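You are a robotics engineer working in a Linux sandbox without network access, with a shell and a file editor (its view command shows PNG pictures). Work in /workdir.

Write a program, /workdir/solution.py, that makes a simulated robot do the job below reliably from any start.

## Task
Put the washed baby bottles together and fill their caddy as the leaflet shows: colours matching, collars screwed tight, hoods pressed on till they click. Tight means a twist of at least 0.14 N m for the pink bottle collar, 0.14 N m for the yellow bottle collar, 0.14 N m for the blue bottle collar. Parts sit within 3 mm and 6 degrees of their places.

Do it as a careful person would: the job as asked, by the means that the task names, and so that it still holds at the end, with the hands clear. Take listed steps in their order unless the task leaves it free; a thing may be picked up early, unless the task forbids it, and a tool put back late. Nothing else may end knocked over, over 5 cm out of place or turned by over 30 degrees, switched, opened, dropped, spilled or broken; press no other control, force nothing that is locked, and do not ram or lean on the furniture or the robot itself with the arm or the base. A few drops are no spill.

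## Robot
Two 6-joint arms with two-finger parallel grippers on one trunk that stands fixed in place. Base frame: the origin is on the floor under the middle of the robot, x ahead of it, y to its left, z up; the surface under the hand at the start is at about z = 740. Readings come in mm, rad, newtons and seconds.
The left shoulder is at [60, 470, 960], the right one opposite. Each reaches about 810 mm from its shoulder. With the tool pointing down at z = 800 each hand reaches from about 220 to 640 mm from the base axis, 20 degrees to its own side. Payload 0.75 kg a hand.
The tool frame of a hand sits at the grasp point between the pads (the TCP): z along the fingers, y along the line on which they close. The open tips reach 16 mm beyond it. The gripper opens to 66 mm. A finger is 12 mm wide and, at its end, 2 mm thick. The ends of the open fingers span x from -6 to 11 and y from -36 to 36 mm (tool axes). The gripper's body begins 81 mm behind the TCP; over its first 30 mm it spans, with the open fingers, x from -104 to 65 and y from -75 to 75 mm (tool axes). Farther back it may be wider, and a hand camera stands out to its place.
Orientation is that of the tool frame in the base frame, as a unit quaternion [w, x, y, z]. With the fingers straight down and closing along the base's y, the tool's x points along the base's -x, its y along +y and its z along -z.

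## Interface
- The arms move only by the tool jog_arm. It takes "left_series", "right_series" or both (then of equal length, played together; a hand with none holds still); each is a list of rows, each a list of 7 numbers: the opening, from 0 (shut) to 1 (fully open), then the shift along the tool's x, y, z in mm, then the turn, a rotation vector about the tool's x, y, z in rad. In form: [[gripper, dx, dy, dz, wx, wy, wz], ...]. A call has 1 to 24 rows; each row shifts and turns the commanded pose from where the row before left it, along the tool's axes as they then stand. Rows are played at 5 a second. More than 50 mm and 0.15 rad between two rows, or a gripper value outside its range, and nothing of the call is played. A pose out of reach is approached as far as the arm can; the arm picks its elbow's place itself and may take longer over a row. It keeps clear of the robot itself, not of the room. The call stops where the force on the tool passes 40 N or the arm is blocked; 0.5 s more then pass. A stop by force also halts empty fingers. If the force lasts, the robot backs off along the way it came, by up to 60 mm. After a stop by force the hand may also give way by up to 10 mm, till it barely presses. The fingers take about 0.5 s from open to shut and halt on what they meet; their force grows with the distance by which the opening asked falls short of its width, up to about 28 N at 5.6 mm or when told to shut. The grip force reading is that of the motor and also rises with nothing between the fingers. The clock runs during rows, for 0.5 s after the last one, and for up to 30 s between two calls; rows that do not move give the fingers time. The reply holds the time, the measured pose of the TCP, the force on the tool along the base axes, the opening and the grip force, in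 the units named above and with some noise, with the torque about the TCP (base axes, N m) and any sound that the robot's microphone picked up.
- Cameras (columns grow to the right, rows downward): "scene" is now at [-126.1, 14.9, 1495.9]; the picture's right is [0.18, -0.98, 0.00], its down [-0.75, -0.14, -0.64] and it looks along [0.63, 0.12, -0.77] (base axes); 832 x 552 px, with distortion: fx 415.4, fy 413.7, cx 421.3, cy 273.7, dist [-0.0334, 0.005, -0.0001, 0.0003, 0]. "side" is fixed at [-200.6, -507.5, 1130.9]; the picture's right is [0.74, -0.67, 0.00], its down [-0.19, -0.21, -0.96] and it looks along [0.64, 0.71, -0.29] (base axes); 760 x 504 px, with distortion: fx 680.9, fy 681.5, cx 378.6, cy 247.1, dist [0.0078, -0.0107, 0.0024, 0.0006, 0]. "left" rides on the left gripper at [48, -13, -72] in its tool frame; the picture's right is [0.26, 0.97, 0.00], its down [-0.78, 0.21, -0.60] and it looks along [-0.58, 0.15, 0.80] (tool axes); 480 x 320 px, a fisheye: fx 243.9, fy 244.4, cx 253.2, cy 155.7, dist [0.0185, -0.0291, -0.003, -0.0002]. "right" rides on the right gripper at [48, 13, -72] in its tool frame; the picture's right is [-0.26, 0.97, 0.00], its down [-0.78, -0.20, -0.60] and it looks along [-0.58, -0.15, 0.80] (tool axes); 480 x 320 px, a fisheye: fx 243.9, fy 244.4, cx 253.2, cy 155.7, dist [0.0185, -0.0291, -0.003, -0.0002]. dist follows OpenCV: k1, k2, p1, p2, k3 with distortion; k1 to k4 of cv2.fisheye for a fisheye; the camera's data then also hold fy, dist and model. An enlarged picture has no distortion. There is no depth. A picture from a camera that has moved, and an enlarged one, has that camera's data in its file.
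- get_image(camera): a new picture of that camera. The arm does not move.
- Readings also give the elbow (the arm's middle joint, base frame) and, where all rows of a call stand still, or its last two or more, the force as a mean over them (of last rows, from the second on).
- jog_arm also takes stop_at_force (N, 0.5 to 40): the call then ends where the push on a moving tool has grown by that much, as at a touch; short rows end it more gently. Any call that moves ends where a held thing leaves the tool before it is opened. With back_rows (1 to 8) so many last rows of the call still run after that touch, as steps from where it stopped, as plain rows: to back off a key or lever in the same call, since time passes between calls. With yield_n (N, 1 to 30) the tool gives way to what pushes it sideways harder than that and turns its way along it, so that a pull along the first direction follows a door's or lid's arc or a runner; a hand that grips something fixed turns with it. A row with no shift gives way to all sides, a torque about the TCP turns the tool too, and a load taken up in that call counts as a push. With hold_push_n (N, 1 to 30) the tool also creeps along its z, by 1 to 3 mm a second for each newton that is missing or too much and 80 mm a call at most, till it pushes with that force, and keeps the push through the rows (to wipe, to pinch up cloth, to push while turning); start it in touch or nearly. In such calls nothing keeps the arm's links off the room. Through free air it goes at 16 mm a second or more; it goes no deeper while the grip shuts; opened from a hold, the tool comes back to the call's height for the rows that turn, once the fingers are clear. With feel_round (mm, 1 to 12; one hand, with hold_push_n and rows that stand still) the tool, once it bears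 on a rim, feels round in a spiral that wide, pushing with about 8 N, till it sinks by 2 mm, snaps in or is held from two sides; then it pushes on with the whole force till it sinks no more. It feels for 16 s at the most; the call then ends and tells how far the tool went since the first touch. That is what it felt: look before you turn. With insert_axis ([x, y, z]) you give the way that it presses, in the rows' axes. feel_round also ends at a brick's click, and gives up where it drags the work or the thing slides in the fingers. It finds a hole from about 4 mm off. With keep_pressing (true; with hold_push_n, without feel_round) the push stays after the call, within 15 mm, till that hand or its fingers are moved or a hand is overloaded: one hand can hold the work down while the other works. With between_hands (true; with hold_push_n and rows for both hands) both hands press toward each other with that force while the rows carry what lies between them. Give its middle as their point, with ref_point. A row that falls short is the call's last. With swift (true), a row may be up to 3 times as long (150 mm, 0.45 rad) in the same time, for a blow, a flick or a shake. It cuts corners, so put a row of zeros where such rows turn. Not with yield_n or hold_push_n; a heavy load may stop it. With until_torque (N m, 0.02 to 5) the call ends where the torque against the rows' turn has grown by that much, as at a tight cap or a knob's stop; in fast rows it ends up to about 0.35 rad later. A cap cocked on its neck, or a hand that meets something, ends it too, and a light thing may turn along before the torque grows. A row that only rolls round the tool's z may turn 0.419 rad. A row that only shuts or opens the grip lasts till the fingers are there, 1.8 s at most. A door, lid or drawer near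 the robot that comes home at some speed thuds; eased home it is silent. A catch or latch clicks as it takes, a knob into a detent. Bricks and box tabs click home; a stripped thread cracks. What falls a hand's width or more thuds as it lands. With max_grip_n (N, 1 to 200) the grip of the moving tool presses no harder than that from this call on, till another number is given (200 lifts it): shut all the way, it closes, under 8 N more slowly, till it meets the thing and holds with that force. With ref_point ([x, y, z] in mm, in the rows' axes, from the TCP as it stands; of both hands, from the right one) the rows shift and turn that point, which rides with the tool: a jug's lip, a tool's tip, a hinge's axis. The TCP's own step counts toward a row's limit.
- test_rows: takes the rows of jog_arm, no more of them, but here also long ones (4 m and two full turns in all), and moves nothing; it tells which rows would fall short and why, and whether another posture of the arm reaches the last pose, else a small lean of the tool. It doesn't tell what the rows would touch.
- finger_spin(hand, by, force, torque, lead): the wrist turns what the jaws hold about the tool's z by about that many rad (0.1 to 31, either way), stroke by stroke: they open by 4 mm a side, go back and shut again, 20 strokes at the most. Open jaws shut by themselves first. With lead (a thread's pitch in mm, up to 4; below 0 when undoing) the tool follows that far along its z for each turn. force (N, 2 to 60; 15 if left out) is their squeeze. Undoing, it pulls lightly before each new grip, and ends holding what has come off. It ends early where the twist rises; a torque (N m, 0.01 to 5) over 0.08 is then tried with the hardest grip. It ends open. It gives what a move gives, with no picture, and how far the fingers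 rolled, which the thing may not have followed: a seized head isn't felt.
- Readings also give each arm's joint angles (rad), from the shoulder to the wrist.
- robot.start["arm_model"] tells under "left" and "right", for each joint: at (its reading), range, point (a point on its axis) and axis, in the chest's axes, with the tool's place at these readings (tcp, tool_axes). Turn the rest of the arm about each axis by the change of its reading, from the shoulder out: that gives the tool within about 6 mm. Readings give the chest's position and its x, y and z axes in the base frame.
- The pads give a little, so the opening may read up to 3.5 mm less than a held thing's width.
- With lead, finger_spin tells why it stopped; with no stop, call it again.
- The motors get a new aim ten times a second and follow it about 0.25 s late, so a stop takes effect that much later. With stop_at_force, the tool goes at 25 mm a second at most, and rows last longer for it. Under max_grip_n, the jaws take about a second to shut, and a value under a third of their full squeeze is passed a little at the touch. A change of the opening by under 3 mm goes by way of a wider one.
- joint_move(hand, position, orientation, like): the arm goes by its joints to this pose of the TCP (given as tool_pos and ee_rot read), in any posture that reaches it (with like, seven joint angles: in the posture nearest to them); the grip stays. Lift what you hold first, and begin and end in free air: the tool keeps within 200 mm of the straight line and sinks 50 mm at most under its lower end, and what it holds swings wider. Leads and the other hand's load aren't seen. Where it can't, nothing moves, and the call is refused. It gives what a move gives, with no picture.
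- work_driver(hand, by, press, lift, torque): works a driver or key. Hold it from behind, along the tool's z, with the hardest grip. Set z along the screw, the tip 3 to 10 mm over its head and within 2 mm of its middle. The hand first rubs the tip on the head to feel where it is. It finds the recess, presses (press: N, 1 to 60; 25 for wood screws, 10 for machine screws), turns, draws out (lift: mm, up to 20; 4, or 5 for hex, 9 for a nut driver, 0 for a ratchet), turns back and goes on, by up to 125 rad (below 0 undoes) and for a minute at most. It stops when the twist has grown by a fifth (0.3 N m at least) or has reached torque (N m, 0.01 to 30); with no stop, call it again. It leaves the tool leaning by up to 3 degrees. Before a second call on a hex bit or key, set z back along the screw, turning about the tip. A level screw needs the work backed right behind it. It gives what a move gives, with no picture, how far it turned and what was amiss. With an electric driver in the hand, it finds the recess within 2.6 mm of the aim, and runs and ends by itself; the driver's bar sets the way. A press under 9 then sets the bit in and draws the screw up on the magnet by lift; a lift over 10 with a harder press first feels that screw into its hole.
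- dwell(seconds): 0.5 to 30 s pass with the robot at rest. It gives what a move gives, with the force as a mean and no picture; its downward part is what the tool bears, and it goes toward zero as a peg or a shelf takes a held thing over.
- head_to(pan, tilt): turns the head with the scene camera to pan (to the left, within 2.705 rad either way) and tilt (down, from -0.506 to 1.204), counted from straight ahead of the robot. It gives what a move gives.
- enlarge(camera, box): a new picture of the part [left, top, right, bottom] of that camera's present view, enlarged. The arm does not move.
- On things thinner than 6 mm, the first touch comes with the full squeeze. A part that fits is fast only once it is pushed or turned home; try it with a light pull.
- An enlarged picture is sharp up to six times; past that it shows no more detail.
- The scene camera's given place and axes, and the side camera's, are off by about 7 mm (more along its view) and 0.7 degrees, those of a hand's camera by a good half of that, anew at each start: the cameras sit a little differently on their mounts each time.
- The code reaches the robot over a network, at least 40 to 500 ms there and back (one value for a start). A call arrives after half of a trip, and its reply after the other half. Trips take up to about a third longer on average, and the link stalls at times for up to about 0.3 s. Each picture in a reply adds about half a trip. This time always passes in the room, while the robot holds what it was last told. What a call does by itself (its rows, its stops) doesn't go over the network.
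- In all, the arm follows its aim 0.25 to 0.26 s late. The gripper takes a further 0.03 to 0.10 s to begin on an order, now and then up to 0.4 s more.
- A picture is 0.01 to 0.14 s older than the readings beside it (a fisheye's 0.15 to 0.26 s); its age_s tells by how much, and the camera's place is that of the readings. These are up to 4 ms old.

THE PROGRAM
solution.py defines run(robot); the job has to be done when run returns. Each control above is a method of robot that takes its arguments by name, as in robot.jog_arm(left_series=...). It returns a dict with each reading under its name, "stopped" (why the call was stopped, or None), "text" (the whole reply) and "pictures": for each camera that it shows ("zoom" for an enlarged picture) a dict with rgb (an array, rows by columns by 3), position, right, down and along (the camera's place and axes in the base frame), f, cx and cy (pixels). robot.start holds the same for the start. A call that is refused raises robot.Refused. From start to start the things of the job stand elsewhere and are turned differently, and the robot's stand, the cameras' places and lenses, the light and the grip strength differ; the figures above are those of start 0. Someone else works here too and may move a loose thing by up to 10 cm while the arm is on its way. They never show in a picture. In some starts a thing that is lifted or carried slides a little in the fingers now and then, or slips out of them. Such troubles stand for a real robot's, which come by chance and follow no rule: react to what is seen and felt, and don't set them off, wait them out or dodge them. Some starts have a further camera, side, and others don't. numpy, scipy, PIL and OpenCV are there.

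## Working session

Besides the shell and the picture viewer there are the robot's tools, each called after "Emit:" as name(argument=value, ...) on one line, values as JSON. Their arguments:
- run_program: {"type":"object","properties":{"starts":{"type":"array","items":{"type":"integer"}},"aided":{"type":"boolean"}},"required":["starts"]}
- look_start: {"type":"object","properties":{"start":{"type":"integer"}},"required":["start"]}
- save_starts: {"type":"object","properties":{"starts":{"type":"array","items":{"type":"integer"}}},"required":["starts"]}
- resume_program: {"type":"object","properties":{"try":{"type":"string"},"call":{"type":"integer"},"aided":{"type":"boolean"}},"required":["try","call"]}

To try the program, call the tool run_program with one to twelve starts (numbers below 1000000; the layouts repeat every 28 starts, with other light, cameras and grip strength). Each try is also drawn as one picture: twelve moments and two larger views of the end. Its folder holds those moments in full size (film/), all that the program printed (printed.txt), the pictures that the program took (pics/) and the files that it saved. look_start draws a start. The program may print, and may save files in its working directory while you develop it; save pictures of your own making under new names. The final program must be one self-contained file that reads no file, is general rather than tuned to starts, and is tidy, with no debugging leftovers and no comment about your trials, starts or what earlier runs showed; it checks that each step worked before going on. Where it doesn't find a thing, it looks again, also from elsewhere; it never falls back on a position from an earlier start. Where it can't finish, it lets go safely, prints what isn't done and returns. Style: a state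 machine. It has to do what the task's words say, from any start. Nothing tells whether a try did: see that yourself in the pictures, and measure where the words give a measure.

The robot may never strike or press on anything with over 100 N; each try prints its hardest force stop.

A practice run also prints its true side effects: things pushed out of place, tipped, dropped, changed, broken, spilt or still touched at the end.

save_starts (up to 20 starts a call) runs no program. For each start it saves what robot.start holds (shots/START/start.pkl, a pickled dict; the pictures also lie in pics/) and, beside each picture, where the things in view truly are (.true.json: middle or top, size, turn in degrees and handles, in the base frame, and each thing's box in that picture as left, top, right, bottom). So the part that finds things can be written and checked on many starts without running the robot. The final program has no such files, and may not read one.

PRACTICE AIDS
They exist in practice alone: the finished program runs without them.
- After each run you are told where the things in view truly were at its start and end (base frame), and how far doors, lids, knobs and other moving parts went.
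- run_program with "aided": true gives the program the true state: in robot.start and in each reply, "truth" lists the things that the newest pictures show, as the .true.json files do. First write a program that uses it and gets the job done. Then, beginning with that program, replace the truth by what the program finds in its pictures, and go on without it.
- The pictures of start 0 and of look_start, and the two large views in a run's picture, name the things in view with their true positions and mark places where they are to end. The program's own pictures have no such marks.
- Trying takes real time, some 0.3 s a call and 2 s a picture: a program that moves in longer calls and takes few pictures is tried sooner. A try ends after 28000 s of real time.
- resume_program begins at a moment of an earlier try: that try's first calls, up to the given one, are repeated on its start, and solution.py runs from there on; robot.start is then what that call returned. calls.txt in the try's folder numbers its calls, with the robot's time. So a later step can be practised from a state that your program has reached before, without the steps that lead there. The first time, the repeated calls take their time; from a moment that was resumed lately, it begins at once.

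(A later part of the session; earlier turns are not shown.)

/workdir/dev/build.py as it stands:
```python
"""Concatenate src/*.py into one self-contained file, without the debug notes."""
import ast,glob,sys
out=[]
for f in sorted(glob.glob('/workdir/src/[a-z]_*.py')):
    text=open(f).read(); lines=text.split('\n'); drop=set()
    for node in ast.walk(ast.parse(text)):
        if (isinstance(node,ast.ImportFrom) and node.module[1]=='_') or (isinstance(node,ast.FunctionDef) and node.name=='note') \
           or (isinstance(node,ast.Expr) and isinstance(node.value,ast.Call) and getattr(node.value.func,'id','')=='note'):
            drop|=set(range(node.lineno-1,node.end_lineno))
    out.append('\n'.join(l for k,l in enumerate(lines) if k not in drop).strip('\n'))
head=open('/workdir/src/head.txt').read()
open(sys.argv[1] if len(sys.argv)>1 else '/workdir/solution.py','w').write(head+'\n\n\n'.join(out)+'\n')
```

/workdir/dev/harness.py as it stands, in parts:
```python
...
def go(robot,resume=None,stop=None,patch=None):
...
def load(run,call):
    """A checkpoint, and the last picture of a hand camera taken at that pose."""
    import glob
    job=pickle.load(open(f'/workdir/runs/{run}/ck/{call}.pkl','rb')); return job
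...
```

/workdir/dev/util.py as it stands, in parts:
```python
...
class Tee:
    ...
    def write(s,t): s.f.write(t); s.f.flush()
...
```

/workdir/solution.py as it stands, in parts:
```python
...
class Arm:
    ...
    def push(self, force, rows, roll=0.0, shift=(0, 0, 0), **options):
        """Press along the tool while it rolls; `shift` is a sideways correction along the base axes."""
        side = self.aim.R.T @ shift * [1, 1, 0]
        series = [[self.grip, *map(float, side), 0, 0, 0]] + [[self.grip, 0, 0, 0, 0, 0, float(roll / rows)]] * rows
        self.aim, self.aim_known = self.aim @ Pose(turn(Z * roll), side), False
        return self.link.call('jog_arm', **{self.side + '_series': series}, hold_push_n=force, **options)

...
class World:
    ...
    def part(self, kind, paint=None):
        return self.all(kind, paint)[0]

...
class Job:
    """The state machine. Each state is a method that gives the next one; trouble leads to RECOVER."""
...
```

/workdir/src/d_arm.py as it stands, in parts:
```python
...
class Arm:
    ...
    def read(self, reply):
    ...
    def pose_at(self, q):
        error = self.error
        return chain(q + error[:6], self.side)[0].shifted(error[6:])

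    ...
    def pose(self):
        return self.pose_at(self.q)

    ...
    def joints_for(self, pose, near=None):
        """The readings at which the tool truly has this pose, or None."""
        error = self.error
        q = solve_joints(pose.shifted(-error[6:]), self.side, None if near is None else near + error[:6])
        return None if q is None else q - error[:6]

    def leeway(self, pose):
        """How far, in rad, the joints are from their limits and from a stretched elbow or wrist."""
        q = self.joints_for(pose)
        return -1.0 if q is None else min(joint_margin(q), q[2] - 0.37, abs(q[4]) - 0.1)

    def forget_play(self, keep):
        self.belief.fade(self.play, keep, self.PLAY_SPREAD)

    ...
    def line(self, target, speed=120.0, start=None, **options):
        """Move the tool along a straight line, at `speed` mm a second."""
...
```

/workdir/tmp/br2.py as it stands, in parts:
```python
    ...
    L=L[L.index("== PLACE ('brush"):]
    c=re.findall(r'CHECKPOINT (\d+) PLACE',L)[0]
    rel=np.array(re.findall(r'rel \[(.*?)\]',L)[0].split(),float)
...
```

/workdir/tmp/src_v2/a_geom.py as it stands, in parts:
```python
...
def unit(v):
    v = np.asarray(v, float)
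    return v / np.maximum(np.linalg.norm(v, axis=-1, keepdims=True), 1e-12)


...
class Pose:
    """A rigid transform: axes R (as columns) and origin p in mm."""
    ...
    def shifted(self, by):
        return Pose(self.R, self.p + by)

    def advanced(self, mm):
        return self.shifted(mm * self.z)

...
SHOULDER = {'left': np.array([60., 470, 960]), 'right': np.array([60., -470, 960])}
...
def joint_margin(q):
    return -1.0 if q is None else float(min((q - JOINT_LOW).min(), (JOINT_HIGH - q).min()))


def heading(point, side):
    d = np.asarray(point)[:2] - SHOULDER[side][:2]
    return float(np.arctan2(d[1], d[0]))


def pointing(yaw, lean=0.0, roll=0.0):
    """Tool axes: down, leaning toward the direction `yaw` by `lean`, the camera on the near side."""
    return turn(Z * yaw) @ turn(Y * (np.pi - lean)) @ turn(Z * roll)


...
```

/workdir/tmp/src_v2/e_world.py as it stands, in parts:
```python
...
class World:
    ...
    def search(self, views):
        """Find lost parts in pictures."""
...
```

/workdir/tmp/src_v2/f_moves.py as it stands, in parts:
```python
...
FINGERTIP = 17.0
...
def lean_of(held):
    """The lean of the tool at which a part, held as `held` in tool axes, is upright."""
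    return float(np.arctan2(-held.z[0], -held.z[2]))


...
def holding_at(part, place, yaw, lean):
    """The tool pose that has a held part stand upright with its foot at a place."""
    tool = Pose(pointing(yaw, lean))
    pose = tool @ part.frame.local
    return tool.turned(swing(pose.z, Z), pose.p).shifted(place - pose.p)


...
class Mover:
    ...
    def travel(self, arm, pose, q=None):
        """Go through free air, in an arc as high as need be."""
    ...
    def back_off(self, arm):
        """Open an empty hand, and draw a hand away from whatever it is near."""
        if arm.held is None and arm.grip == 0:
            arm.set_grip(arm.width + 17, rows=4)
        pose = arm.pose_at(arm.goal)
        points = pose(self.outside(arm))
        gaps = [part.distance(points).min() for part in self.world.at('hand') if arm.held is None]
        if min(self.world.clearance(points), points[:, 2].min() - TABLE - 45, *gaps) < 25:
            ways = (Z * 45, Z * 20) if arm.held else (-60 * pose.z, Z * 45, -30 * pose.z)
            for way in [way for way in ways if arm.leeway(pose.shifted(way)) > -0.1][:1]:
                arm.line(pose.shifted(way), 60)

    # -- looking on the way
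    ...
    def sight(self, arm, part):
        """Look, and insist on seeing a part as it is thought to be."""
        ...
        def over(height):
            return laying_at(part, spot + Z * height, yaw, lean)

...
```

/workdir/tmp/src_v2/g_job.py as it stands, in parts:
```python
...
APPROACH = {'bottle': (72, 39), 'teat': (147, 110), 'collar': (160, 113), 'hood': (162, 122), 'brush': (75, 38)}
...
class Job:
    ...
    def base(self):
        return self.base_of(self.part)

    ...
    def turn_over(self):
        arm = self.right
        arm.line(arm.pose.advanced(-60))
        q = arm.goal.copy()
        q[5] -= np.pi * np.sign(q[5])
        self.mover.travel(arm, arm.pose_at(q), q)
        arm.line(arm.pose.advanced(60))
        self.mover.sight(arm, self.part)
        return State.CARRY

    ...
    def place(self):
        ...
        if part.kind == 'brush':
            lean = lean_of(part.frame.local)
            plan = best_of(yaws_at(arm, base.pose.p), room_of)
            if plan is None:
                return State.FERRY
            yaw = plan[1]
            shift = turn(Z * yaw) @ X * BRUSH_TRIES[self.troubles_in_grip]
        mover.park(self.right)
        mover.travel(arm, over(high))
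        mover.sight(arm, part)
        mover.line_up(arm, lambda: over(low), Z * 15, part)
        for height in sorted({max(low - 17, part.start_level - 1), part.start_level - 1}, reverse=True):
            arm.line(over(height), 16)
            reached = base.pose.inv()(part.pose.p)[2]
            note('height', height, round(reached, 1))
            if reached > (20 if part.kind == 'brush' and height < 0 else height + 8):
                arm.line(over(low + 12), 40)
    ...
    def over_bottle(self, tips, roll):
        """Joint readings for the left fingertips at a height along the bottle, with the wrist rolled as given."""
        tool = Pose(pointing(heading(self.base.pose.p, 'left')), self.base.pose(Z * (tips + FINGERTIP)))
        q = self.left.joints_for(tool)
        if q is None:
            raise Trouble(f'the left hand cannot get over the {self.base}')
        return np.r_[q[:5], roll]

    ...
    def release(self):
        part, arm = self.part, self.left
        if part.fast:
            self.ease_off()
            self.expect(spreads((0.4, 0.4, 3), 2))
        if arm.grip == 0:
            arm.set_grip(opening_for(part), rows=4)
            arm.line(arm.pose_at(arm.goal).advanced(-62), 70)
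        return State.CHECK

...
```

Emit:
run_program(starts=[122,117,105,110], aided=true)

```text
start 122: the program ran to its end; ended at 945 s after 569 calls; force stops 0; side effects: none; picture: runs/027_start122/film.png
truly, at the start (base frame, mm): pink baby bottle middle [507.0, 484.0, 800.0], turned 121.0 degrees; bottle teat middle [304.0, 210.0, 760.0], turned 97.0 degrees; yellow baby bottle middle [580.0, 527.0, 800.0], turned -169.0 degrees; bottle teat middle [403.0, 237.0, 760.0], turned 97.0 degrees; blue baby bottle middle [433.0, 440.0, 800.0], turned -99.0 degrees; bottle teat middle [413.0, 60.0, 760.0], turned 92.0 degrees; teat brush middle [611.0, 474.0, 805.0], turned 121.0 degrees; pink bottle collar middle [597.0, -15.0, 751.0], turned 102.0 degrees; pink bottle hood middle [477.0, -181.0, 762.0], turned 93.0 degrees; yellow bottle collar middle [309.0, -31.0, 751.0], turned 127.0 degrees; yellow bottle hood middle [571.0, -136.0, 762.0], turned 88.0 degrees; blue bottle collar middle [437.0, -62.0, 751.0], turned 74.0 degrees; blue bottle hood middle [286.0, -132.0, 762.0], turned 110.0 degrees; bottle drying board middle [517.0, 466.0, 765.0], turned -59.0 degrees; baby bottle caddy middle [495.0, 175.0, 760.0], turned -90.0 degrees; juicer lid middle [350.0, -355.0, 782.0], turned 90.0 degrees
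truly, at the end (base frame, mm): pink baby bottle middle [495.0, 281.0, 801.0], turned 13.0 degrees; bottle teat middle [495.0, 281.0, 870.0], turned 95.0 degrees; yellow baby bottle middle [496.0, 196.0, 801.0], turned -113.0 degrees; bottle teat middle [496.0, 196.0, 870.0], turned 62.0 degrees; blue baby bottle middle [495.0, 110.0, 801.0], turned -168.0 degrees; bottle teat middle [495.0, 110.0, 870.0], turned 13.0 degrees; teat brush middle [611.0, 474.0, 805.0], turned 121.0 degrees; pink bottle collar middle [495.0, 281.0, 854.0], turned -144.0 degrees; pink bottle hood middle [477.0, -181.0, 762.0], turned 93.0 degrees; yellow bottle collar middle [496.0, 196.0, 854.0], turned -177.0 degrees; yellow bottle hood middle [571.0, -136.0, 762.0], turned 88.0 degrees; blue bottle collar middle [495.0, 110.0, 854.0], turned 144.0 degrees; blue bottle hood middle [286.0, -132.0, 762.0], turned 110.0 degrees; baby bottle caddy middle [496.0, 175.0, 760.0], turned -90.0 degrees; juicer lid middle [350.0, -355.0, 782.0], turned 90.0 degrees; baby bottle leaflet middle [787.0, 62.0, 873.0], turned -81.0 degrees

start 117: the program ran to its end; ended at 1032 s after 583 calls; force stops 0; side effects: none; picture: runs/027_start117/film.png
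truly, at the start (base frame, mm): pink baby bottle middle [488.0, 462.0, 800.0], turned 94.0 degrees; bottle teat middle [361.0, 286.0, 760.0], turned 92.0 degrees; yellow baby bottle middle [573.0, 468.0, 800.0], turned 164.0 degrees; bottle teat middle [409.0, 209.0, 760.0], turned 86.0 degrees; blue baby bottle middle [403.0, 457.0, 800.0], turned -126.0 degrees; bottle teat middle [347.0, 90.0, 760.0], turned 102.0 degrees; teat brush middle [577.0, 406.0, 805.0], turned 94.0 degrees; pink bottle collar middle [545.0, -71.0, 751.0], turned 90.0 degrees; pink bottle hood middle [460.0, -123.0, 762.0], turned 113.0 degrees; yellow bottle collar middle [297.0, 15.0, 751.0], turned 85.0 degrees; yellow bottle hood middle [450.0, -22.0, 762.0], turned 84.0 degrees; blue bottle collar middle [379.0, 5.0, 751.0], turned 83.0 degrees; blue bottle hood middle [294.0, -127.0, 762.0], turned 61.0 degrees; bottle drying board middle [490.0, 442.0, 765.0], turned -86.0 degrees; baby bottle caddy middle [495.0, 175.0, 760.0], turned -90.0 degrees; baby bottle leaflet middle [734.0, 132.0, 873.0], turned -91.0 degrees
truly, at the end (base frame, mm): pink baby bottle middle [497.0, 281.0, 801.0], turned 1.0 degrees; bottle teat middle [494.0, 197.0, 870.0], turned 15.0 degrees; yellow baby bottle middle [494.0, 197.0, 801.0], turned -123.0 degrees; bottle teat middle [491.0, 112.0, 870.0], turned -39.0 degrees; blue baby bottle middle [491.0, 111.0, 801.0], turned 131.0 degrees; bottle teat middle [497.0, 282.0, 870.0], turned 71.0 degrees; teat brush middle [577.0, 406.0, 805.0], turned 94.0 degrees; pink bottle collar middle [497.0, 281.0, 854.0], turned 175.0 degrees; pink bottle hood middle [460.0, -123.0, 762.0], turned 113.0 degrees; yellow bottle collar middle [494.0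, 197.0, 854.0], turned 131.0 degrees; yellow bottle hood middle [450.0, -22.0, 762.0], turned 84.0 degrees; blue bottle collar middle [491.0, 111.0, 854.0], turned 57.0 degrees; blue bottle hood middle [294.0, -127.0, 762.0], turned 61.0 degrees; baby bottle caddy middle [494.0, 175.0, 760.0], turned -91.0 degrees; baby bottle leaflet middle [734.0, 132.0, 873.0], turned -91.0 degrees; juicer lid middle [350.0, -355.0, 782.0], turned 90.0 degrees

start 105: the program ran to its end; ended at 1030 s after 574 calls; force stops 0; side effects: none; picture: runs/027_start105/film.png
truly, at the start (base frame, mm): pink baby bottle middle [525.0, 508.0, 800.0], turned 64.0 degrees; bottle teat middle [292.0, 212.0, 760.0], turned 71.0 degrees; yellow baby bottle middle [602.0, 471.0, 800.0], turned 134.0 degrees; bottle teat middle [402.0, 221.0, 760.0], turned 85.0 degrees; blue baby bottle middle [449.0, 545.0, 800.0], turned -156.0 degrees; bottle teat middle [387.0, 130.0, 760.0], turned 79.0 degrees; teat brush middle [575.0, 415.0, 805.0], turned 64.0 degrees; pink bottle collar middle [618.0, 65.0, 751.0], turned 96.0 degrees; pink bottle hood middle [434.0, -100.0, 762.0], turned 100.0 degrees; yellow bottle collar middle [306.0, -37.0, 751.0], turned 71.0 degrees; yellow bottle hood middle [618.0, -68.0, 762.0], turned 77.0 degrees; blue bottle collar middle [386.0, 42.0, 751.0], turned 82.0 degrees; blue bottle hood middle [348.0, -160.0, 762.0], turned 113.0 degrees; bottle drying board middle [517.0, 490.0, 765.0], turned -116.0 degrees; baby bottle caddy middle [495.0, 175.0, 760.0], turned -90.0 degrees; juicer lid middle [350.0, -355.0, 782.0], turned 90.0 degrees
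truly, at the end (base frame, mm): pink baby bottle middle [496.0, 279.0, 801.0], turned -49.0 degrees; bottle teat middle [496.0, 279.0, 870.0], turned -51.0 degrees; yellow baby bottle middle [496.0, 195.0, 801.0], turned -110.0 degrees; bottle teat middle [497.0, 111.0, 870.0], turned -9.0 degrees; blue baby bottle middle [496.0, 110.0, 801.0], turned -167.0 degrees; bottle teat middle [496.0, 195.0, 870.0], turned -39.0 degrees; teat brush middle [575.0, 415.0, 805.0], turned 64.0 degrees; pink bottle collar middle [496.0, 279.0, 854.0], turned 51.0 degrees; pink bottle hood middle [434.0, -100.0, 762.0], turned 100.0 degrees; yellow bottle collar middle [496.0, 195.0, 854.0], turned 61.0 degrees; yellow bottle hood middle [618.0, -68.0, 762.0], turned 77.0 degrees; blue bottle collar middle [496.0, 110.0, 854.0], turned 72.0 degrees; blue bottle hood middle [348.0, -160.0, 762.0], turned 113.0 degrees; baby bottle caddy middle [496.0, 174.0, 760.0], turned -90.0 degrees; juicer lid middle [350.0, -355.0, 782.0], turned 90.0 degrees; juicer motor middle [470.0, -525.0, 802.0], turned -90.0 degrees

start 110: the program ran to its end; ended at 1100 s after 577 calls; force stops 0; side effects: none; picture: runs/027_start110/film.png
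truly, at the start (base frame, mm): pink baby bottle middle [393.0, 496.0, 800.0], turned 107.0 degrees; bottle teat middle [280.0, 202.0, 760.0], turned 108.0 degrees; yellow baby bottle middle [474.0, 521.0, 800.0], turned 177.0 degrees; bottle teat middle [404.0, 174.0, 760.0], turned 72.0 degrees; blue baby bottle middle [312.0, 471.0, 800.0], turned -113.0 degrees; bottle teat middle [362.0, 57.0, 760.0], turned 80.0 degrees; teat brush middle [493.0, 462.0, 805.0], turned 107.0 degrees; pink bottle collar middle [520.0, -58.0, 751.0], turned 72.0 degrees; pink bottle hood middle [438.0, -121.0, 762.0], turned 108.0 degrees; yellow bottle collar middle [291.0, 50.0, 751.0], turned 84.0 degrees; yellow bottle hood middle [553.0, -134.0, 762.0], turned 64.0 degrees; blue bottle collar middle [391.0, -8.0, 751.0], turned 77.0 degrees; blue bottle hood middle [450.0, -205.0, 762.0], turned 94.0 degrees; bottle drying board middle [399.0, 477.0, 765.0], turned -73.0 degrees; baby bottle caddy middle [495.0, 175.0, 760.0], turned -90.0 degrees; baby bottle leaflet middle [739.0, 227.0, 873.0], turned -85.0 degrees
truly, at the end (base frame, mm): pink baby bottle middle [493.0, 281.0, 801.0], turned 2.0 degrees; bottle teat middle [496.0, 110.0, 870.0], turned 69.0 degrees; yellow baby bottle middle [494.0, 196.0, 801.0], turned -78.0 degrees; bottle teat middle [494.0, 196.0, 870.0], turned 134.0 degrees; blue baby bottle middle [496.0, 111.0, 801.0], turned -166.0 degrees; bottle teat middle [493.0, 281.0, 870.0], turned 60.0 degrees; teat brush middle [493.0, 462.0, 805.0], turned 107.0 degrees; pink bottle collar middle [493.0, 281.0, 854.0], turned 125.0 degrees; pink bottle hood middle [438.0, -121.0, 762.0], turned 108.0 degrees; yellow bottle collar middle [494.0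, 196.0, 854.0], turned 179.0 degrees; yellow bottle hood middle [553.0, -134.0, 762.0], turned 64.0 degrees; blue bottle collar middle [496.0, 111.0, 854.0], turned 126.0 degrees; blue bottle hood middle [450.0, -205.0, 762.0], turned 94.0 degrees; baby bottle caddy middle [495.0, 175.0, 760.0], turned -89.0 degrees; juicer lid middle [350.0, -355.0, 782.0], turned 90.0 degrees; baby bottle leaflet middle [739.0, 227.0, 873.0], turned -85.0 degrees
```

```bash
cd /workdir && cp tmp/solution_021.py solution.py; cat > tmp/probe.py <<'EOF'
import sys,re,collections
R=collections.defaultdict(list)
for l in open(sys.argv[1]):
    w=l.split()
    if w[:1]==['PROBE'] and w[1]!='failed': R[w[1]].append(w[2:])
for c,rows in R.items():
    out=[];r0=None
    for T,hit,q,b,k2 in rows:
        if 'None' in (b,k2): out.append(f'{T}:?'); continue
        rel=float(b)-float(k2)
        if r0 is None: r0,b0=rel,float(b); continue
        out.append(f'{T}({hit},roll {float(q)+1:.2f}):{(rel-r0+180)%360-180:.0f}/{(b0-float(b)+180)%360-180:.0f}')
    print(f'{c:7s}','  '.join(out))
EOF
echo 'torque stop(hit?):collar gain on bottle deg/bottle spin deg'; for d in runs/027_*; do echo "== $d"; grep -E '^[A-Z_]+:|Traceback|PROBE failed|crack' $d/log.txt; python3 tmp/probe.py $d/log.txt; done
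```

```text
torque stop(hit?):collar gain on bottle deg/bottle spin deg
== runs/027_start105
pink    0.14(stop,roll 0.02):0/2  0.18(stop,roll 0.04):0/3  0.22(none,roll 1.00):0/60  0.28(stop,roll 1.09):0/122
yellow  0.14(stop,roll 0.07):0/4  0.18(stop,roll 0.08):0/5  0.22(stop,roll 0.05):0/7  0.28(stop,roll 0.97):0/63
blue    0.14(stop,roll 0.02):2/-1  0.18(stop,roll 0.03):1/-1  0.22(stop,roll 0.14):4/2  0.28(stop,roll 0.35):6/14
== runs/027_start110
PICK: the teat is not where it was
pink    0.14(stop,roll 0.05):0/0  0.18(stop,roll 0.09):0/0  0.22(stop,roll 0.11):0/4  0.28(stop,roll 0.59):0/37
yellow  0.14(stop,roll 0.01):0/2  0.18(stop,roll 0.04):0/4  0.22(stop,roll 0.07):0/8  0.28(stop,roll 0.17):-1/17
blue    0.14(stop,roll 0.02):0/1  0.18(stop,roll 0.04):-1/3  0.22(stop,roll 0.09):0/6  0.28(stop,roll 0.40):0/27
== runs/027_start117
PICK: the pink collar has shifted
PICK: the pink collar is not where it was
pink    0.14(stop,roll 0.02):0/1  0.18(stop,roll 0.06):2/2  0.22(stop,roll 0.12):2/9  0.28(stop,roll 0.38):2/31
yellow  0.14(stop,roll 0.06):-1/2  0.18(stop,roll 0.05):0/3  0.22(stop,roll 0.08):0/6  0.28(stop,roll 0.14):0/13
blue    0.14(stop,roll 0.06):1/3  0.18(stop,roll 0.07):1/6  0.22(stop,roll 0.07):0/8  0.28(stop,roll 0.99):1/62
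== runs/027_start122
pink    0.14(stop,roll 0.04):0/3  0.18(stop,roll 0.03):1/4  0.22(stop,roll 0.13):2/9  0.28(stop,roll 0.22):3/16
yellow  0.14(stop,roll 0.03):0/3  0.18(stop,roll 0.07):2/4  0.22(stop,roll 0.06):2/5  0.28(stop,roll 0.14):2/9
blue    0.14(stop,roll 0.05):0/4  0.18(stop,roll 0.08):0/6  0.22(stop,roll 0.08):0/10  0.28(stop,roll 0.13):1/12
```

```bash
cd /workdir; cat > dev/stub_slide.py <<'EOF'
"""Practice only: makes the fingers slide off the first collar, to try the recovery."""
import sys; sys.path[:0]=['/workdir/dev']
from harness import *
tighten=Job.tighten; done=[]
def rough(job):
    state=tighten(job)
    if not done:
        done.append(1); job.part.fast=False
        for k in range(9):
            job.left.push(26,5,0.0); job.left.push(26,12,0.4,until_torque=0.15)
        print('NO SLIDE'); job.part.fast=True
    return state
Job.tighten=rough
def run(robot): go(robot)
EOF
cp dev/stub_slide.py solution.py
```

```text
(no output)
```

Emit:
run_program(starts=[122,117,105], aided=true)

```text
start 122: the program ran to its end; ended at 1262 s after 776 calls; force stops 0; side effects: none; picture: runs/028_start122/film.png
truly, at the start (base frame, mm): pink baby bottle middle [507.0, 484.0, 800.0], turned 121.0 degrees; bottle teat middle [304.0, 210.0, 760.0], turned 97.0 degrees; yellow baby bottle middle [580.0, 527.0, 800.0], turned -169.0 degrees; bottle teat middle [403.0, 237.0, 760.0], turned 97.0 degrees; blue baby bottle middle [433.0, 440.0, 800.0], turned -99.0 degrees; bottle teat middle [413.0, 60.0, 760.0], turned 92.0 degrees; teat brush middle [611.0, 474.0, 805.0], turned 121.0 degrees; pink bottle collar middle [597.0, -15.0, 751.0], turned 102.0 degrees; pink bottle hood middle [477.0, -181.0, 762.0], turned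 93.0 degrees; yellow bottle collar middle [309.0, -31.0, 751.0], turned 127.0 degrees; yellow bottle hood middle [571.0, -136.0, 762.0], turned 88.0 degrees; blue bottle collar middle [437.0, -62.0, 751.0], turned 74.0 degrees; blue bottle hood middle [286.0, -132.0, 762.0], turned 110.0 degrees; bottle drying board middle [517.0, 466.0, 765.0], turned -59.0 degrees; baby bottle caddy middle [495.0, 175.0, 760.0], turned -90.0 degrees; juicer lid middle [350.0, -355.0, 782.0], turned 90.0 degrees
truly, at the end (base frame, mm): pink baby bottle middle [495.0, 272.0, 801.0], turned 7.0 degrees; bottle teat middle [495.0, 271.0, 870.0], turned 90.0 degrees; yellow baby bottle middle [493.0, 188.0, 801.0], turned -107.0 degrees; bottle teat middle [493.0, 187.0, 870.0], turned 34.0 degrees; blue baby bottle middle [491.0, 101.0, 801.0], turned 157.0 degrees; bottle teat middle [492.0, 101.0, 870.0], turned -2.0 degrees; teat brush middle [490.0, 41.0, 806.0], turned 125.0 degrees; pink bottle collar middle [495.0, 272.0, 854.0], turned -149.0 degrees; pink bottle hood middle [495.0, 272.0, 880.0], turned 145.0 degrees; yellow bottle collar middle [493.0, 188.0, 854.0], turned -171.0 degrees; yellow bottle hood middle [493.0, 188.0, 880.0], turned 132.0 degrees; blue bottle collar middle [491.0, 101.0, 854.0], turned 86.0 degrees; blue bottle hood middle [491.0, 101.0, 880.0], turned 138.0 degrees; juicer lid middle [350.0, -355.0, 782.0], turned 90.0 degrees; juicer motor middle [470.0, -525.0, 802.0], turned -90.0 degrees; juicer auger middle [400.0, -655.0, 773.0], turned 107.0 degrees

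start 117: the program ran to its end; ended at 1300 s after 748 calls; force stops 0; side effects: none; picture: runs/028_start117/film.png
truly, at the start (base frame, mm): pink baby bottle middle [488.0, 462.0, 800.0], turned 94.0 degrees; bottle teat middle [361.0, 286.0, 760.0], turned 92.0 degrees; yellow baby bottle middle [573.0, 468.0, 800.0], turned 164.0 degrees; bottle teat middle [409.0, 209.0, 760.0], turned 86.0 degrees; blue baby bottle middle [403.0, 457.0, 800.0], turned -126.0 degrees; bottle teat middle [347.0, 90.0, 760.0], turned 102.0 degrees; teat brush middle [577.0, 406.0, 805.0], turned 94.0 degrees; pink bottle collar middle [545.0, -71.0, 751.0], turned 90.0 degrees; pink bottle hood middle [460.0, -123.0, 762.0], turned 113.0 degrees; yellow bottle collar middle [297.0, 15.0, 751.0], turned 85.0 degrees; yellow bottle hood middle [450.0, -22.0, 762.0], turned 84.0 degrees; blue bottle collar middle [379.0, 5.0, 751.0], turned 83.0 degrees; blue bottle hood middle [294.0, -127.0, 762.0], turned 61.0 degrees; bottle drying board middle [490.0, 442.0, 765.0], turned -86.0 degrees; baby bottle caddy middle [495.0, 175.0, 760.0], turned -90.0 degrees; baby bottle leaflet middle [734.0, 132.0, 873.0], turned -91.0 degrees
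truly, at the end (base frame, mm): pink baby bottle middle [504.0, 263.0, 801.0], turned 32.0 degrees; bottle teat middle [501.0, 179.0, 870.0], turned 25.0 degrees; yellow baby bottle middle [501.0, 180.0, 801.0], turned -109.0 degrees; bottle teat middle [498.0, 95.0, 870.0], turned -61.0 degrees; blue baby bottle middle [498.0, 95.0, 801.0], turned 120.0 degrees; bottle teat middle [505.0, 263.0, 870.0], turned 102.0 degrees; teat brush middle [496.0, 34.0, 806.0], turned 116.0 degrees; pink bottle collar middle [504.0, 263.0, 854.0], turned -163.0 degrees; pink bottle hood middle [504.0, 263.0, 880.0], turned 163.0 degrees; yellow bottle collar middle [501.0, 180.0, 854.0], turned 143.0 degrees; yellow bottle hood middle [501.0, 180.0, 880.0], turned 137.0 degrees; blue bottle collar middle [498.0, 95.0, 854.0], turned 57.0 degrees; blue bottle hood middle [299.0, -53.0, 762.0], turned 68.0 degrees; juicer lid middle [350.0, -355.0, 782.0], turned 90.0 degrees; juicer motor middle [470.0, -525.0, 802.0], turned -90.0 degrees; bottle drying board middle [489.0, 442.0, 765.0], turned -86.0 degrees

start 105: the program ran to its end; ended at 1192 s after 673 calls; force stops 0; side effects: none; picture: runs/028_start105/film.png
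truly, at the start (base frame, mm): pink baby bottle middle [525.0, 508.0, 800.0], turned 64.0 degrees; bottle teat middle [292.0, 212.0, 760.0], turned 71.0 degrees; yellow baby bottle middle [602.0, 471.0, 800.0], turned 134.0 degrees; bottle teat middle [402.0, 221.0, 760.0], turned 85.0 degrees; blue baby bottle middle [449.0, 545.0, 800.0], turned -156.0 degrees; bottle teat middle [387.0, 130.0, 760.0], turned 79.0 degrees; teat brush middle [575.0, 415.0, 805.0], turned 64.0 degrees; pink bottle collar middle [618.0, 65.0, 751.0], turned 96.0 degrees; pink bottle hood middle [434.0, -100.0, 762.0], turned 100.0 degrees; yellow bottle collar middle [306.0, -37.0, 751.0], turned 71.0 degrees; yellow bottle hood middle [618.0, -68.0, 762.0], turned 77.0 degrees; blue bottle collar middle [386.0, 42.0, 751.0], turned 82.0 degrees; blue bottle hood middle [348.0, -160.0, 762.0], turned 113.0 degrees; bottle drying board middle [517.0, 490.0, 765.0], turned -116.0 degrees; baby bottle caddy middle [495.0, 175.0, 760.0], turned -90.0 degrees; juicer lid middle [350.0, -355.0, 782.0], turned 90.0 degrees
truly, at the end (base frame, mm): pink baby bottle middle [553.0, 273.0, 801.0], turned 29.0 degrees; bottle teat middle [552.0, 273.0, 870.0], turned 21.0 degrees; yellow baby bottle middle [532.0, 192.0, 801.0], turned -23.0 degrees; bottle teat middle [510.0, 110.0, 870.0], turned 29.0 degrees; blue baby bottle middle [511.0, 110.0, 801.0], turned -131.0 degrees; bottle teat middle [532.0, 193.0, 870.0], turned 48.0 degrees; teat brush middle [497.0, 50.0, 806.0], turned 86.0 degrees; pink bottle collar middle [553.0, 273.0, 854.0], turned 133.0 degrees; pink bottle hood middle [553.0, 273.0, 880.0], turned 144.0 degrees; yellow bottle collar middle [532.0, 192.0,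 854.0], turned 159.0 degrees; yellow bottle hood middle [532.0, 192.0, 880.0], turned 119.0 degrees; blue bottle collar middle [511.0, 110.0, 854.0], turned 128.0 degrees; blue bottle hood middle [511.0, 110.0, 880.0], turned 152.0 degrees; juicer lid middle [350.0, -355.0, 782.0], turned 90.0 degrees; juicer motor middle [470.0, -525.0, 802.0], turned -90.0 degrees; juicer auger middle [400.0, -655.0, 773.0], turned 107.0 degrees
```

```bash
cd /workdir && cp tmp/solution_021.py solution.py; for d in runs/028_*; do echo "== $d"; grep -n -E '^[A-Z_]+:|Traceback|NO SLIDE|crack|^The |^Not|^All' $d/log.txt | cut -c1-150 | head -20; done
```

```text
== runs/028_start105
691:NO SLIDE
708:CHECK: the pink collar is not seen to sit well
918:CHECK: the blue collar is not seen to sit well
934:CHECK: the blue collar is not seen to sit well
1356:All is done.
== runs/028_start117
629:TIGHTEN: the left fingers have slid off what they pressed on
1011:PLACE: the left hand cannot reach [499.  89. 940.]
1028:PLACE: the left hand cannot reach [499.  89. 940.]
1044:PLACE: the left hand cannot reach [499.  89. 940.]
1060:PLACE: the left hand cannot reach [499.  89. 940.]
1076:PLACE: the left hand cannot reach [499.  89. 940.]
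1356:PLACE: the left hand cannot reach [498.  90. 942.]
1373:PLACE: the left hand cannot reach [498.  90. 942.]
1389:PLACE: the left hand cannot reach [498.  90. 942.]
1405:PLACE: the left hand cannot reach [498.  90. 941.]
1524:Not done: blue hood
== runs/028_start122
715:TIGHTEN: the left fingers have slid off what they pressed on
750:TIGHTEN: the yellow collar has shifted
813:PICK: the blue collar has shifted
986:PICK: the blue collar has shifted
1551:All is done.
```

```bash
cd /workdir; cat > tmp/margin.py <<'EOF'
import sys,glob,re; sys.path[:0]=['/workdir/dev']
from harness import *
def margin(arm,pose):
    out=unit((pose.p-SHOULDER['left'])*[1,1,0])
    for d in range(-30,80):
        q=arm.joints_for(pose.shifted(out*d))
        if q is None or joint_margin(q)<0: return d
    return 80
for f in sorted(glob.glob('runs/02[04]_*/log.txt')+glob.glob('runs/028_*117/log.txt')):
    L=open(f).read().split('\n'); res=[]
    for kind in ('bottle','collar','hood'):
        ks=[i for i,l in enumerate(L) if f'== PLACE blue {kind}' in l]
        if not ks: continue
        n=re.search(r'CHECKPOINT (\d+)',L[ks[0]+1])[1]
        try: job=pickle.load(open(f.replace('log.txt',f'ck/{n}.pkl'),'rb')); base=job.base
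        except Exception as e: continue
        yaw=heading(base.pose.p,'left')+(1.6 if kind=='collar' else 0); high,low=APPROACH[kind]
        res.append(f'{kind} lean {np.degrees(lean_of(job.part.frame.local)):5.1f} '+str([margin(job.left,holding_at(job.part,base.pose(Z*h),yaw,0.0)) for h in (high,low+15,low)]))
        if kind=='collar': res.append('regrip '+str(margin(job.left,Pose(pointing(heading(base.pose.p,'left')),base.pose(Z*(100+65+FINGERTIP))))))
    print(f.split('/')[1],' | '.join(res))
EOF
python3 tmp/margin.py 2>&1 | cut -c1-190; grep -n -A14 '^def joint_margin\|^def solve_joints' src/a_geom.py | head -60; grep -n 'LIMITS\|RANGE' src/a_geom.py
```

```text
020_start29 
020_start32 bottle lean   0.1 [30, 34, 37] | collar lean   0.2 [21, 29, 32] | regrip 21 | hood lean  -0.4 [19, 26, 30]
020_start33 bottle lean  -2.1 [14, 18, 21] | collar lean   0.4 [16, 24, 28] | regrip 16 | hood lean   0.1 [17, 24, 28]
020_start35 bottle lean  -0.2 [21, 25, 28] | collar lean   0.5 [14, 23, 26] | regrip 15 | hood lean  -0.3 [12, 20, 23]
020_start36 bottle lean  -0.1 [27, 31, 34] | collar lean   0.3 [20, 28, 32] | regrip 20 | hood lean  -0.5 [18, 25, 29]
020_start39 
020_start41 bottle lean   0.1 [21, 25, 28]
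020_start43 bottle lean  -0.2 [25, 29, 32] | collar lean  -0.0 [20, 28, 31] | regrip 19 | hood lean  -0.6 [19, 26, 29]
020_start45 bottle lean  -0.5 [17, 21, 24]
020_start46 bottle lean   0.0 [25, 29, 32] | collar lean   0.7 [17, 26, 29] | regrip 18 | hood lean  -0.0 [16, 23, 27]
020_start47 bottle lean   0.2 [24, 28, 31] | collar lean   0.3 [15, 24, 27] | regrip 15 | hood lean   0.0 [12, 19, 23]
020_start51 bottle lean  -0.3 [19, 23, 26] | collar lean   0.3 [13, 21, 25] | regrip 13 | hood lean   0.1 [13, 21, 25]
024_start112 bottle lean  -0.1 [17, 21, 24] | collar lean  -0.2 [9, 18, 21] | regrip 9 | hood lean   0.1 [8, 15, 19]
024_start117 bottle lean  -0.9 [19, 23, 26] | collar lean   0.4 [14, 23, 26] | regrip 14 | hood lean  -0.0 [12, 20, 24]
024_start121 bottle lean  -0.0 [28, 32, 35] | collar lean   0.3 [23, 31, 34] | regrip 22 | hood lean   0.0 [20, 27, 31]
024_start122 bottle lean  -0.2 [25, 29, 32] | collar lean   0.0 [19, 27, 31] | regrip 19 | hood lean  -0.4 [15, 23, 26]
024_start870013 bottle lean  -0.3 [22, 26, 29] | collar lean  -0.0 [16, 24, 27] | regrip 15 | hood lean  -0.4 [12, 19, 23]
024_start98765 bottle lean  -0.1 [29, 33, 36] | collar lean   0.3 [20, 29, 32] | regrip 20 | hood lean   0.2 [20, 27, 31]
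028_start117 bottle lean  -0.8 [20, 24, 26] | collar lean  -0.0 [2, 10, 14] | regrip 1 | hood lean  -0.6 [-2, 5, 9]
129:def solve_joints(pose, side, near=None):
130-    """Elbow-up joint angles for a tool pose (the wrist as near as can be to `near`), or None."""
131-    w = pose.p - HAND * pose.z - SHOULDER[side]
132-    upper, span = norm(UPPER_ARM), norm(w)
133-    if not 60 < span < upper + FOREARM - 0.5:
134-        return None
135-    lean = np.arctan2(UPPER_ARM[0], UPPER_ARM[2])
136-    at_shoulder = np.arccos((upper ** 2 + span ** 2 - FOREARM ** 2) / (2 * upper * span))
137-    at_elbow = np.arccos((upper ** 2 + FOREARM ** 2 - span ** 2) / (2 * upper * FOREARM))
138-    q = np.array([np.arctan2(w[1], w[0]), np.arctan2(norm(w[:2]), w[2]) - at_shoulder - lean,
139-                  np.pi - at_elbow + lean, 0, 0, 0])
140-    M = (turn(Z * q[0]) @ turn(Y * (q[1] + q[2] - np.pi / 2))).T @ pose.R @ TOOL_IN_WRIST.T
141-    q[3:] = np.arctan2(M[1, 0], -M[2, 0]), np.arccos(np.clip(M[0, 0], -1, 1)), np.arctan2(M[0, 1], M[0, 2])
142-    flipped = np.r_[q[:3], wrap(q[3] + np.pi), -q[4], wrap(q[5] + np.pi)]
143-    if near is None:
--
148:def joint_margin(q):
149-    return -1.0 if q is None else float(min((q - JOINT_LOW).min(), (JOINT_HIGH - q).min()))
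150-
151-
152-def heading(point, side):
153-    d = np.asarray(point)[:2] - SHOULDER[side][:2]
154-    return float(np.arctan2(d[1], d[0]))
155-
156-
157-def pointing(yaw, lean=0.0, roll=0.0):
158-    """Tool axes: down, leaning toward the direction `yaw` by `lean`, the camera on the near side."""
159-    return turn(Z * yaw) @ turn(Y * (np.pi - lean)) @ turn(Z * roll)
160-
161-
162-def note(*words):
```

```bash
cd /workdir && python3 - <<'EOF'
import sys; sys.path.insert(0,'dev')
def edit(f,*pairs):
    s=open(f).read()
    for a,b in pairs:
        assert s.count(a)==1,(f,a,s.count(a)); s=s.replace(a,b)
    open(f,'w').write(s)
edit('src/d_arm.py',("    def forget_play(self, keep):",
'''    def drawn_in(self, pose):
        """A pose in free air, brought a little nearer to the shoulder where it is beyond the arm's reach."""
        inward = unit((SHOULDER[self.side] - pose.p) * [1, 1, 0])
        nearer = (pose.shifted(inward * short) for short in range(0, 21, 5))
        return next((near for near in nearer if joint_margin(self.joints_for(near)) >= 0), pose)

    def forget_play(self, keep):'''))
edit('src/f_moves.py',('''            for way in [way for way in ways if arm.leeway(pose.shifted(way)) > -0.1][:1]:
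                arm.line(pose.shifted(way), 60)
''','''            for end in (arm.drawn_in(pose.shifted(way)) for way in ways):
                if arm.leeway(end) > -0.1 and joint_margin(arm.joints_for(end, arm.q)) > -0.015:
                    arm.line(end, 60)
                    break
'''))
edit('src/g_job.py',("        mover.travel(arm, over(high))","        mover.travel(arm, arm.drawn_in(over(high)))"),
('''            self.mover.travel(arm, arm.pose_at(q), q)
            self.mover.sight(arm, part)
''','''            above = arm.drawn_in(arm.pose_at(q))
            self.mover.travel(arm, above, arm.joints_for(above, q))
            self.mover.sight(arm, part)
'''),
("            arm.line(arm.pose_at(arm.goal).advanced(-62), 70)","            arm.line(arm.drawn_in(arm.pose_at(arm.goal).advanced(-62)), 70)"))
EOF
sed -n 143,146p src/a_geom.py; cat > tmp/t_draw.py <<'EOF'
import sys,re; sys.path[:0]=['/workdir/dev']
from harness import *
f='runs/028_start117/log.txt'; L=open(f).read().split('\n')
n=re.search(r'CHECKPOINT (\d+)',L[[i for i,l in enumerate(L) if '== PLACE blue hood' in l][0]+1])[1]
job=pickle.load(open(f.replace('log.txt',f'ck/{n}.pkl'),'rb')); arm=job.left; b=job.base
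p=holding_at(job.part,b.pose(Z*162),heading(b.pose.p,'left'),0.0); print((arm.drawn_in(p).p-p.p).round(1))
for roll in (-2.7,0,2.7):
    q=job.over_bottle(160,roll); a=arm.drawn_in(arm.pose_at(q)); print((arm.joints_for(a,q)-q).round(3),(a.p-arm.pose_at(q).p).round(1))
    q=job.over_bottle(120,roll); a=arm.drawn_in(arm.pose_at(q)); print((arm.joints_for(a,q)-q).round(3),(a.p-arm.pose_at(q).p).round(1))
EOF
python3 tmp/t_draw.py; cp dev/stub_slide.py solution.py
```

```text
    if near is None:
        return q if abs(q[3]) <= abs(flipped[3]) else flipped
    return min((q, flipped), key=lambda c: norm(c - near))

[-3.8  3.3  0. ]
[ 0. -0.  0. -0. -0.  0.] [0. 0. 0.]
[ 0. -0.  0. -0. -0.  0.] [0. 0. 0.]
[ 0. -0.  0. -0. -0. -0.] [0. 0. 0.]
[ 0. -0.  0. -0. -0.  0.] [0. 0. 0.]
[ 0. -0.  0. -0. -0.  0.] [0. 0. 0.]
[ 0. -0.  0. -0. -0.  0.] [0. 0. 0.]
```

Emit:
run_program(starts=[117,112,51], aided=true)

```text
start 117: the program ran to its end; ended at 1245 s after 679 calls; force stops 0; side effects: none; picture: runs/029_start117/film.png
truly, at the start (base frame, mm): pink baby bottle middle [488.0, 462.0, 800.0], turned 94.0 degrees; bottle teat middle [361.0, 286.0, 760.0], turned 92.0 degrees; yellow baby bottle middle [573.0, 468.0, 800.0], turned 164.0 degrees; bottle teat middle [409.0, 209.0, 760.0], turned 86.0 degrees; blue baby bottle middle [403.0, 457.0, 800.0], turned -126.0 degrees; bottle teat middle [347.0, 90.0, 760.0], turned 102.0 degrees; teat brush middle [577.0, 406.0, 805.0], turned 94.0 degrees; pink bottle collar middle [545.0, -71.0, 751.0], turned 90.0 degrees; pink bottle hood middle [460.0, -123.0, 762.0], turned 113.0 degrees; yellow bottle collar middle [297.0, 15.0, 751.0], turned 85.0 degrees; yellow bottle hood middle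 [450.0, -22.0, 762.0], turned 84.0 degrees; blue bottle collar middle [379.0, 5.0, 751.0], turned 83.0 degrees; blue bottle hood middle [294.0, -127.0, 762.0], turned 61.0 degrees; bottle drying board middle [490.0, 442.0, 765.0], turned -86.0 degrees; baby bottle caddy middle [495.0, 175.0, 760.0], turned -90.0 degrees; baby bottle leaflet middle [734.0, 132.0, 873.0], turned -91.0 degrees
truly, at the end (base frame, mm): pink baby bottle middle [564.0, 279.0, 801.0], turned -2.0 degrees; bottle teat middle [542.0, 196.0, 870.0], turned 24.0 degrees; yellow baby bottle middle [541.0, 197.0, 801.0], turned -120.0 degrees; bottle teat middle [514.0, 116.0, 870.0], turned -56.0 degrees; blue baby bottle middle [514.0, 116.0, 801.0], turned 118.0 degrees; bottle teat middle [565.0, 278.0, 870.0], turned 72.0 degrees; teat brush middle [499.0, 58.0, 806.0], turned 108.0 degrees; pink bottle collar middle [564.0, 279.0, 854.0], turned -169.0 degrees; pink bottle hood middle [564.0, 279.0, 880.0], turned 170.0 degrees; yellow bottle collar middle [541.0, 197.0, 854.0], turned 171.0 degrees; yellow bottle hood middle [541.0, 197.0, 880.0], turned 114.0 degrees; blue bottle collar middle [514.0, 116.0, 854.0], turned 71.0 degrees; blue bottle hood middle [514.0, 116.0, 880.0], turned 94.0 degrees; juicer lid middle [350.0, -355.0, 782.0], turned 90.0 degrees; juicer motor middle [470.0, -525.0, 802.0], turned -90.0 degrees; bottle drying board middle [489.0, 442.0, 765.0], turned -87.0 degrees

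start 112: the program ran to its end; ended at 1293 s after 805 calls; force stops 1, the hardest at 40 N; side effects: none; picture: runs/029_start112/film.png
truly, at the start (base frame, mm): pink baby bottle middle [389.0, 485.0, 800.0], turned 87.0 degrees; bottle teat middle [336.0, 269.0, 760.0], turned 117.0 degrees; yellow baby bottle middle [474.0, 481.0, 800.0], turned 157.0 degrees; bottle teat middle [412.0, 178.0, 760.0], turned 99.0 degrees; blue baby bottle middle [304.0, 489.0, 800.0], turned -133.0 degrees; bottle teat middle [368.0, 57.0, 760.0], turned 98.0 degrees; teat brush middle [471.0, 419.0, 805.0], turned 87.0 degrees; pink bottle collar middle [586.0, -64.0, 751.0], turned 81.0 degrees; pink bottle hood middle [454.0, -150.0, 762.0], turned 73.0 degrees; yellow bottle collar middle [285.0, -25.0, 751.0], turned 72.0 degrees; yellow bottle hood middle [583.0, -138.0, 762.0], turned 94.0 degrees; blue bottle collar middle [448.0, -22.0, 751.0], turned 79.0 degrees; blue bottle hood middle [341.0, -157.0, 762.0], turned 74.0 degrees; baby bottle caddy middle [495.0, 175.0, 760.0], turned -90.0 degrees; bottle drying board middle [388.0, 465.0, 765.0], turned -93.0 degrees; juicer lid middle [350.0, -355.0, 782.0], turned 90.0 degrees
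truly, at the end (base frame, mm): pink baby bottle middle [526.0, 280.0, 801.0], turned 63.0 degrees; bottle teat middle [527.0, 280.0, 870.0], turned 122.0 degrees; yellow baby bottle middle [515.0, 195.0, 801.0], turned -20.0 degrees; bottle teat middle [514.0, 195.0, 870.0], turned 70.0 degrees; blue baby bottle middle [501.0, 112.0, 801.0], turned 156.0 degrees; bottle teat middle [500.0, 113.0, 870.0], turned -8.0 degrees; teat brush middle [493.0, 51.0, 806.0], turned 112.0 degrees; pink bottle collar middle [357.0, 265.0, 751.0], turned 129.0 degrees; pink bottle hood middle [454.0, -150.0, 762.0], turned 73.0 degrees; yellow bottle collar middle [515.0, 195.0, 854.0], turned 154.0 degrees; yellow bottle hood middle [515.0, 195.0, 880.0], turned 136.0 degrees; blue bottle collar middle [501.0, 112.0, 854.0], turned 78.0 degrees; blue bottle hood middle [501.0, 112.0, 880.0], turned 113.0 degrees; juicer lid middle [350.0, -355.0, 782.0], turned 90.0 degrees; bottle drying board middle [387.0, 465.0, 765.0], turned -93.0 degrees; juicer motor middle [470.0, -525.0, 802.0], turned -90.0 degrees

start 51: the program ran to its end; ended at 1463 s after 736 calls; force stops 0; side effects: none; picture: runs/029_start51/film.png
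truly, at the start (base frame, mm): pink baby bottle middle [442.0, 481.0, 800.0], turned 100.0 degrees; bottle teat middle [383.0, 273.0, 760.0], turned 95.0 degrees; yellow baby bottle middle [525.0, 495.0, 800.0], turned 170.0 degrees; bottle teat middle [361.0, 184.0, 760.0], turned 123.0 degrees; blue baby bottle middle [358.0, 466.0, 800.0], turned -120.0 degrees; bottle teat middle [404.0, 111.0, 760.0], turned 87.0 degrees; teat brush middle [536.0, 434.0, 805.0], turned 100.0 degrees; pink bottle collar middle [566.0, -24.0, 751.0], turned 123.0 degrees; pink bottle hood middle [397.0, -38.0, 762.0], turned 101.0 degrees; yellow bottle collar middle [303.0, 44.0, 751.0], turned 78.0 degrees; yellow bottle hood middle [680.0, -83.0, 762.0], turned 117.0 degrees; blue bottle collar middle [478.0, -23.0, 751.0], turned 100.0 degrees; blue bottle hood middle [356.0, -123.0, 762.0], turned 74.0 degrees; bottle drying board middle [445.0, 461.0, 765.0], turned -80.0 degrees; baby bottle caddy middle [495.0, 175.0, 760.0], turned -90.0 degrees; juicer lid middle [350.0, -355.0, 782.0], turned 90.0 degrees
truly, at the end (base frame, mm): pink baby bottle middle [522.0, 279.0, 801.0], turned -39.0 degrees; bottle teat middle [513.0, 194.0, 870.0], turned -31.0 degrees; yellow baby bottle middle [514.0, 194.0, 801.0], turned -109.0 degrees; bottle teat middle [523.0, 278.0, 870.0], turned 56.0 degrees; blue baby bottle middle [505.0, 109.0, 801.0], turned -152.0 degrees; bottle teat middle [505.0, 109.0, 870.0], turned 41.0 degrees; teat brush middle [500.0, 48.0, 806.0], turned 122.0 degrees; pink bottle collar middle [522.0, 279.0, 854.0], turned 171.0 degrees; pink bottle hood middle [522.0, 279.0, 880.0], turned 138.0 degrees; yellow bottle collar middle [514.0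, 194.0, 854.0], turned 139.0 degrees; yellow bottle hood middle [514.0, 194.0, 880.0], turned 175.0 degrees; blue bottle collar middle [505.0, 109.0, 854.0], turned 162.0 degrees; blue bottle hood middle [505.0, 109.0, 880.0], turned 112.0 degrees; juicer lid middle [350.0, -355.0, 782.0], turned 90.0 degrees; bottle drying board middle [445.0, 461.0, 765.0], turned -80.0 degrees; juicer motor middle [470.0, -525.0, 802.0], turned -90.0 degrees
```

```bash
cd /workdir && python3 dev/build.py && cp solution.py tmp/solution_030.py && rm -rf tmp/src_v3 && cp -r src tmp/src_v3; for d in runs/029_*; do echo "== $d"; grep -n -E '^[A-Z_]+:|Traceback|NO SLIDE|crack|^The |^Not|^All' $d/log.txt | cut -c1-150 | head -14; done; diff tmp/solution_021.py solution.py | grep -c '^[<>]'; awk 'length>120' solution.py | wc -l; python3 -m pyflakes solution.py 2>&1 | head
```

```text
== runs/029_start112
672:NO SLIDE
693:CHECK: the yellow collar is not seen to sit well
709:CHECK: the yellow collar is not seen to sit well
725:CHECK: the yellow collar is not seen to sit well
972:PLACE: the caddy is not where it was
992:PLACE: the caddy is not where it was
1012:PLACE: the caddy is not where it was
1032:PLACE: the caddy is not where it was
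1052:PLACE: the caddy is not where it was
1108:PICK: the caddy is not where it was
1138:PICK: the caddy is not where it was
1159:PLACE: the caddy is not where it was
1179:PLACE: the caddy is not where it was
1429:PLACE: the caddy is not where it was
== runs/029_start117
664:NO SLIDE
681:CHECK: the yellow collar is not seen to sit well
1343:All is done.
== runs/029_start51
653:NO SLIDE
674:CHECK: the yellow collar is not seen to sit well
693:CHECK: the yellow collar is not seen to sit well
709:CHECK: the yellow collar is not seen to sit well
1279:PICK: the yellow hood is not where it was
1484:Not done: yellow collar
28
0
python3.13: No module named pyflakes
```

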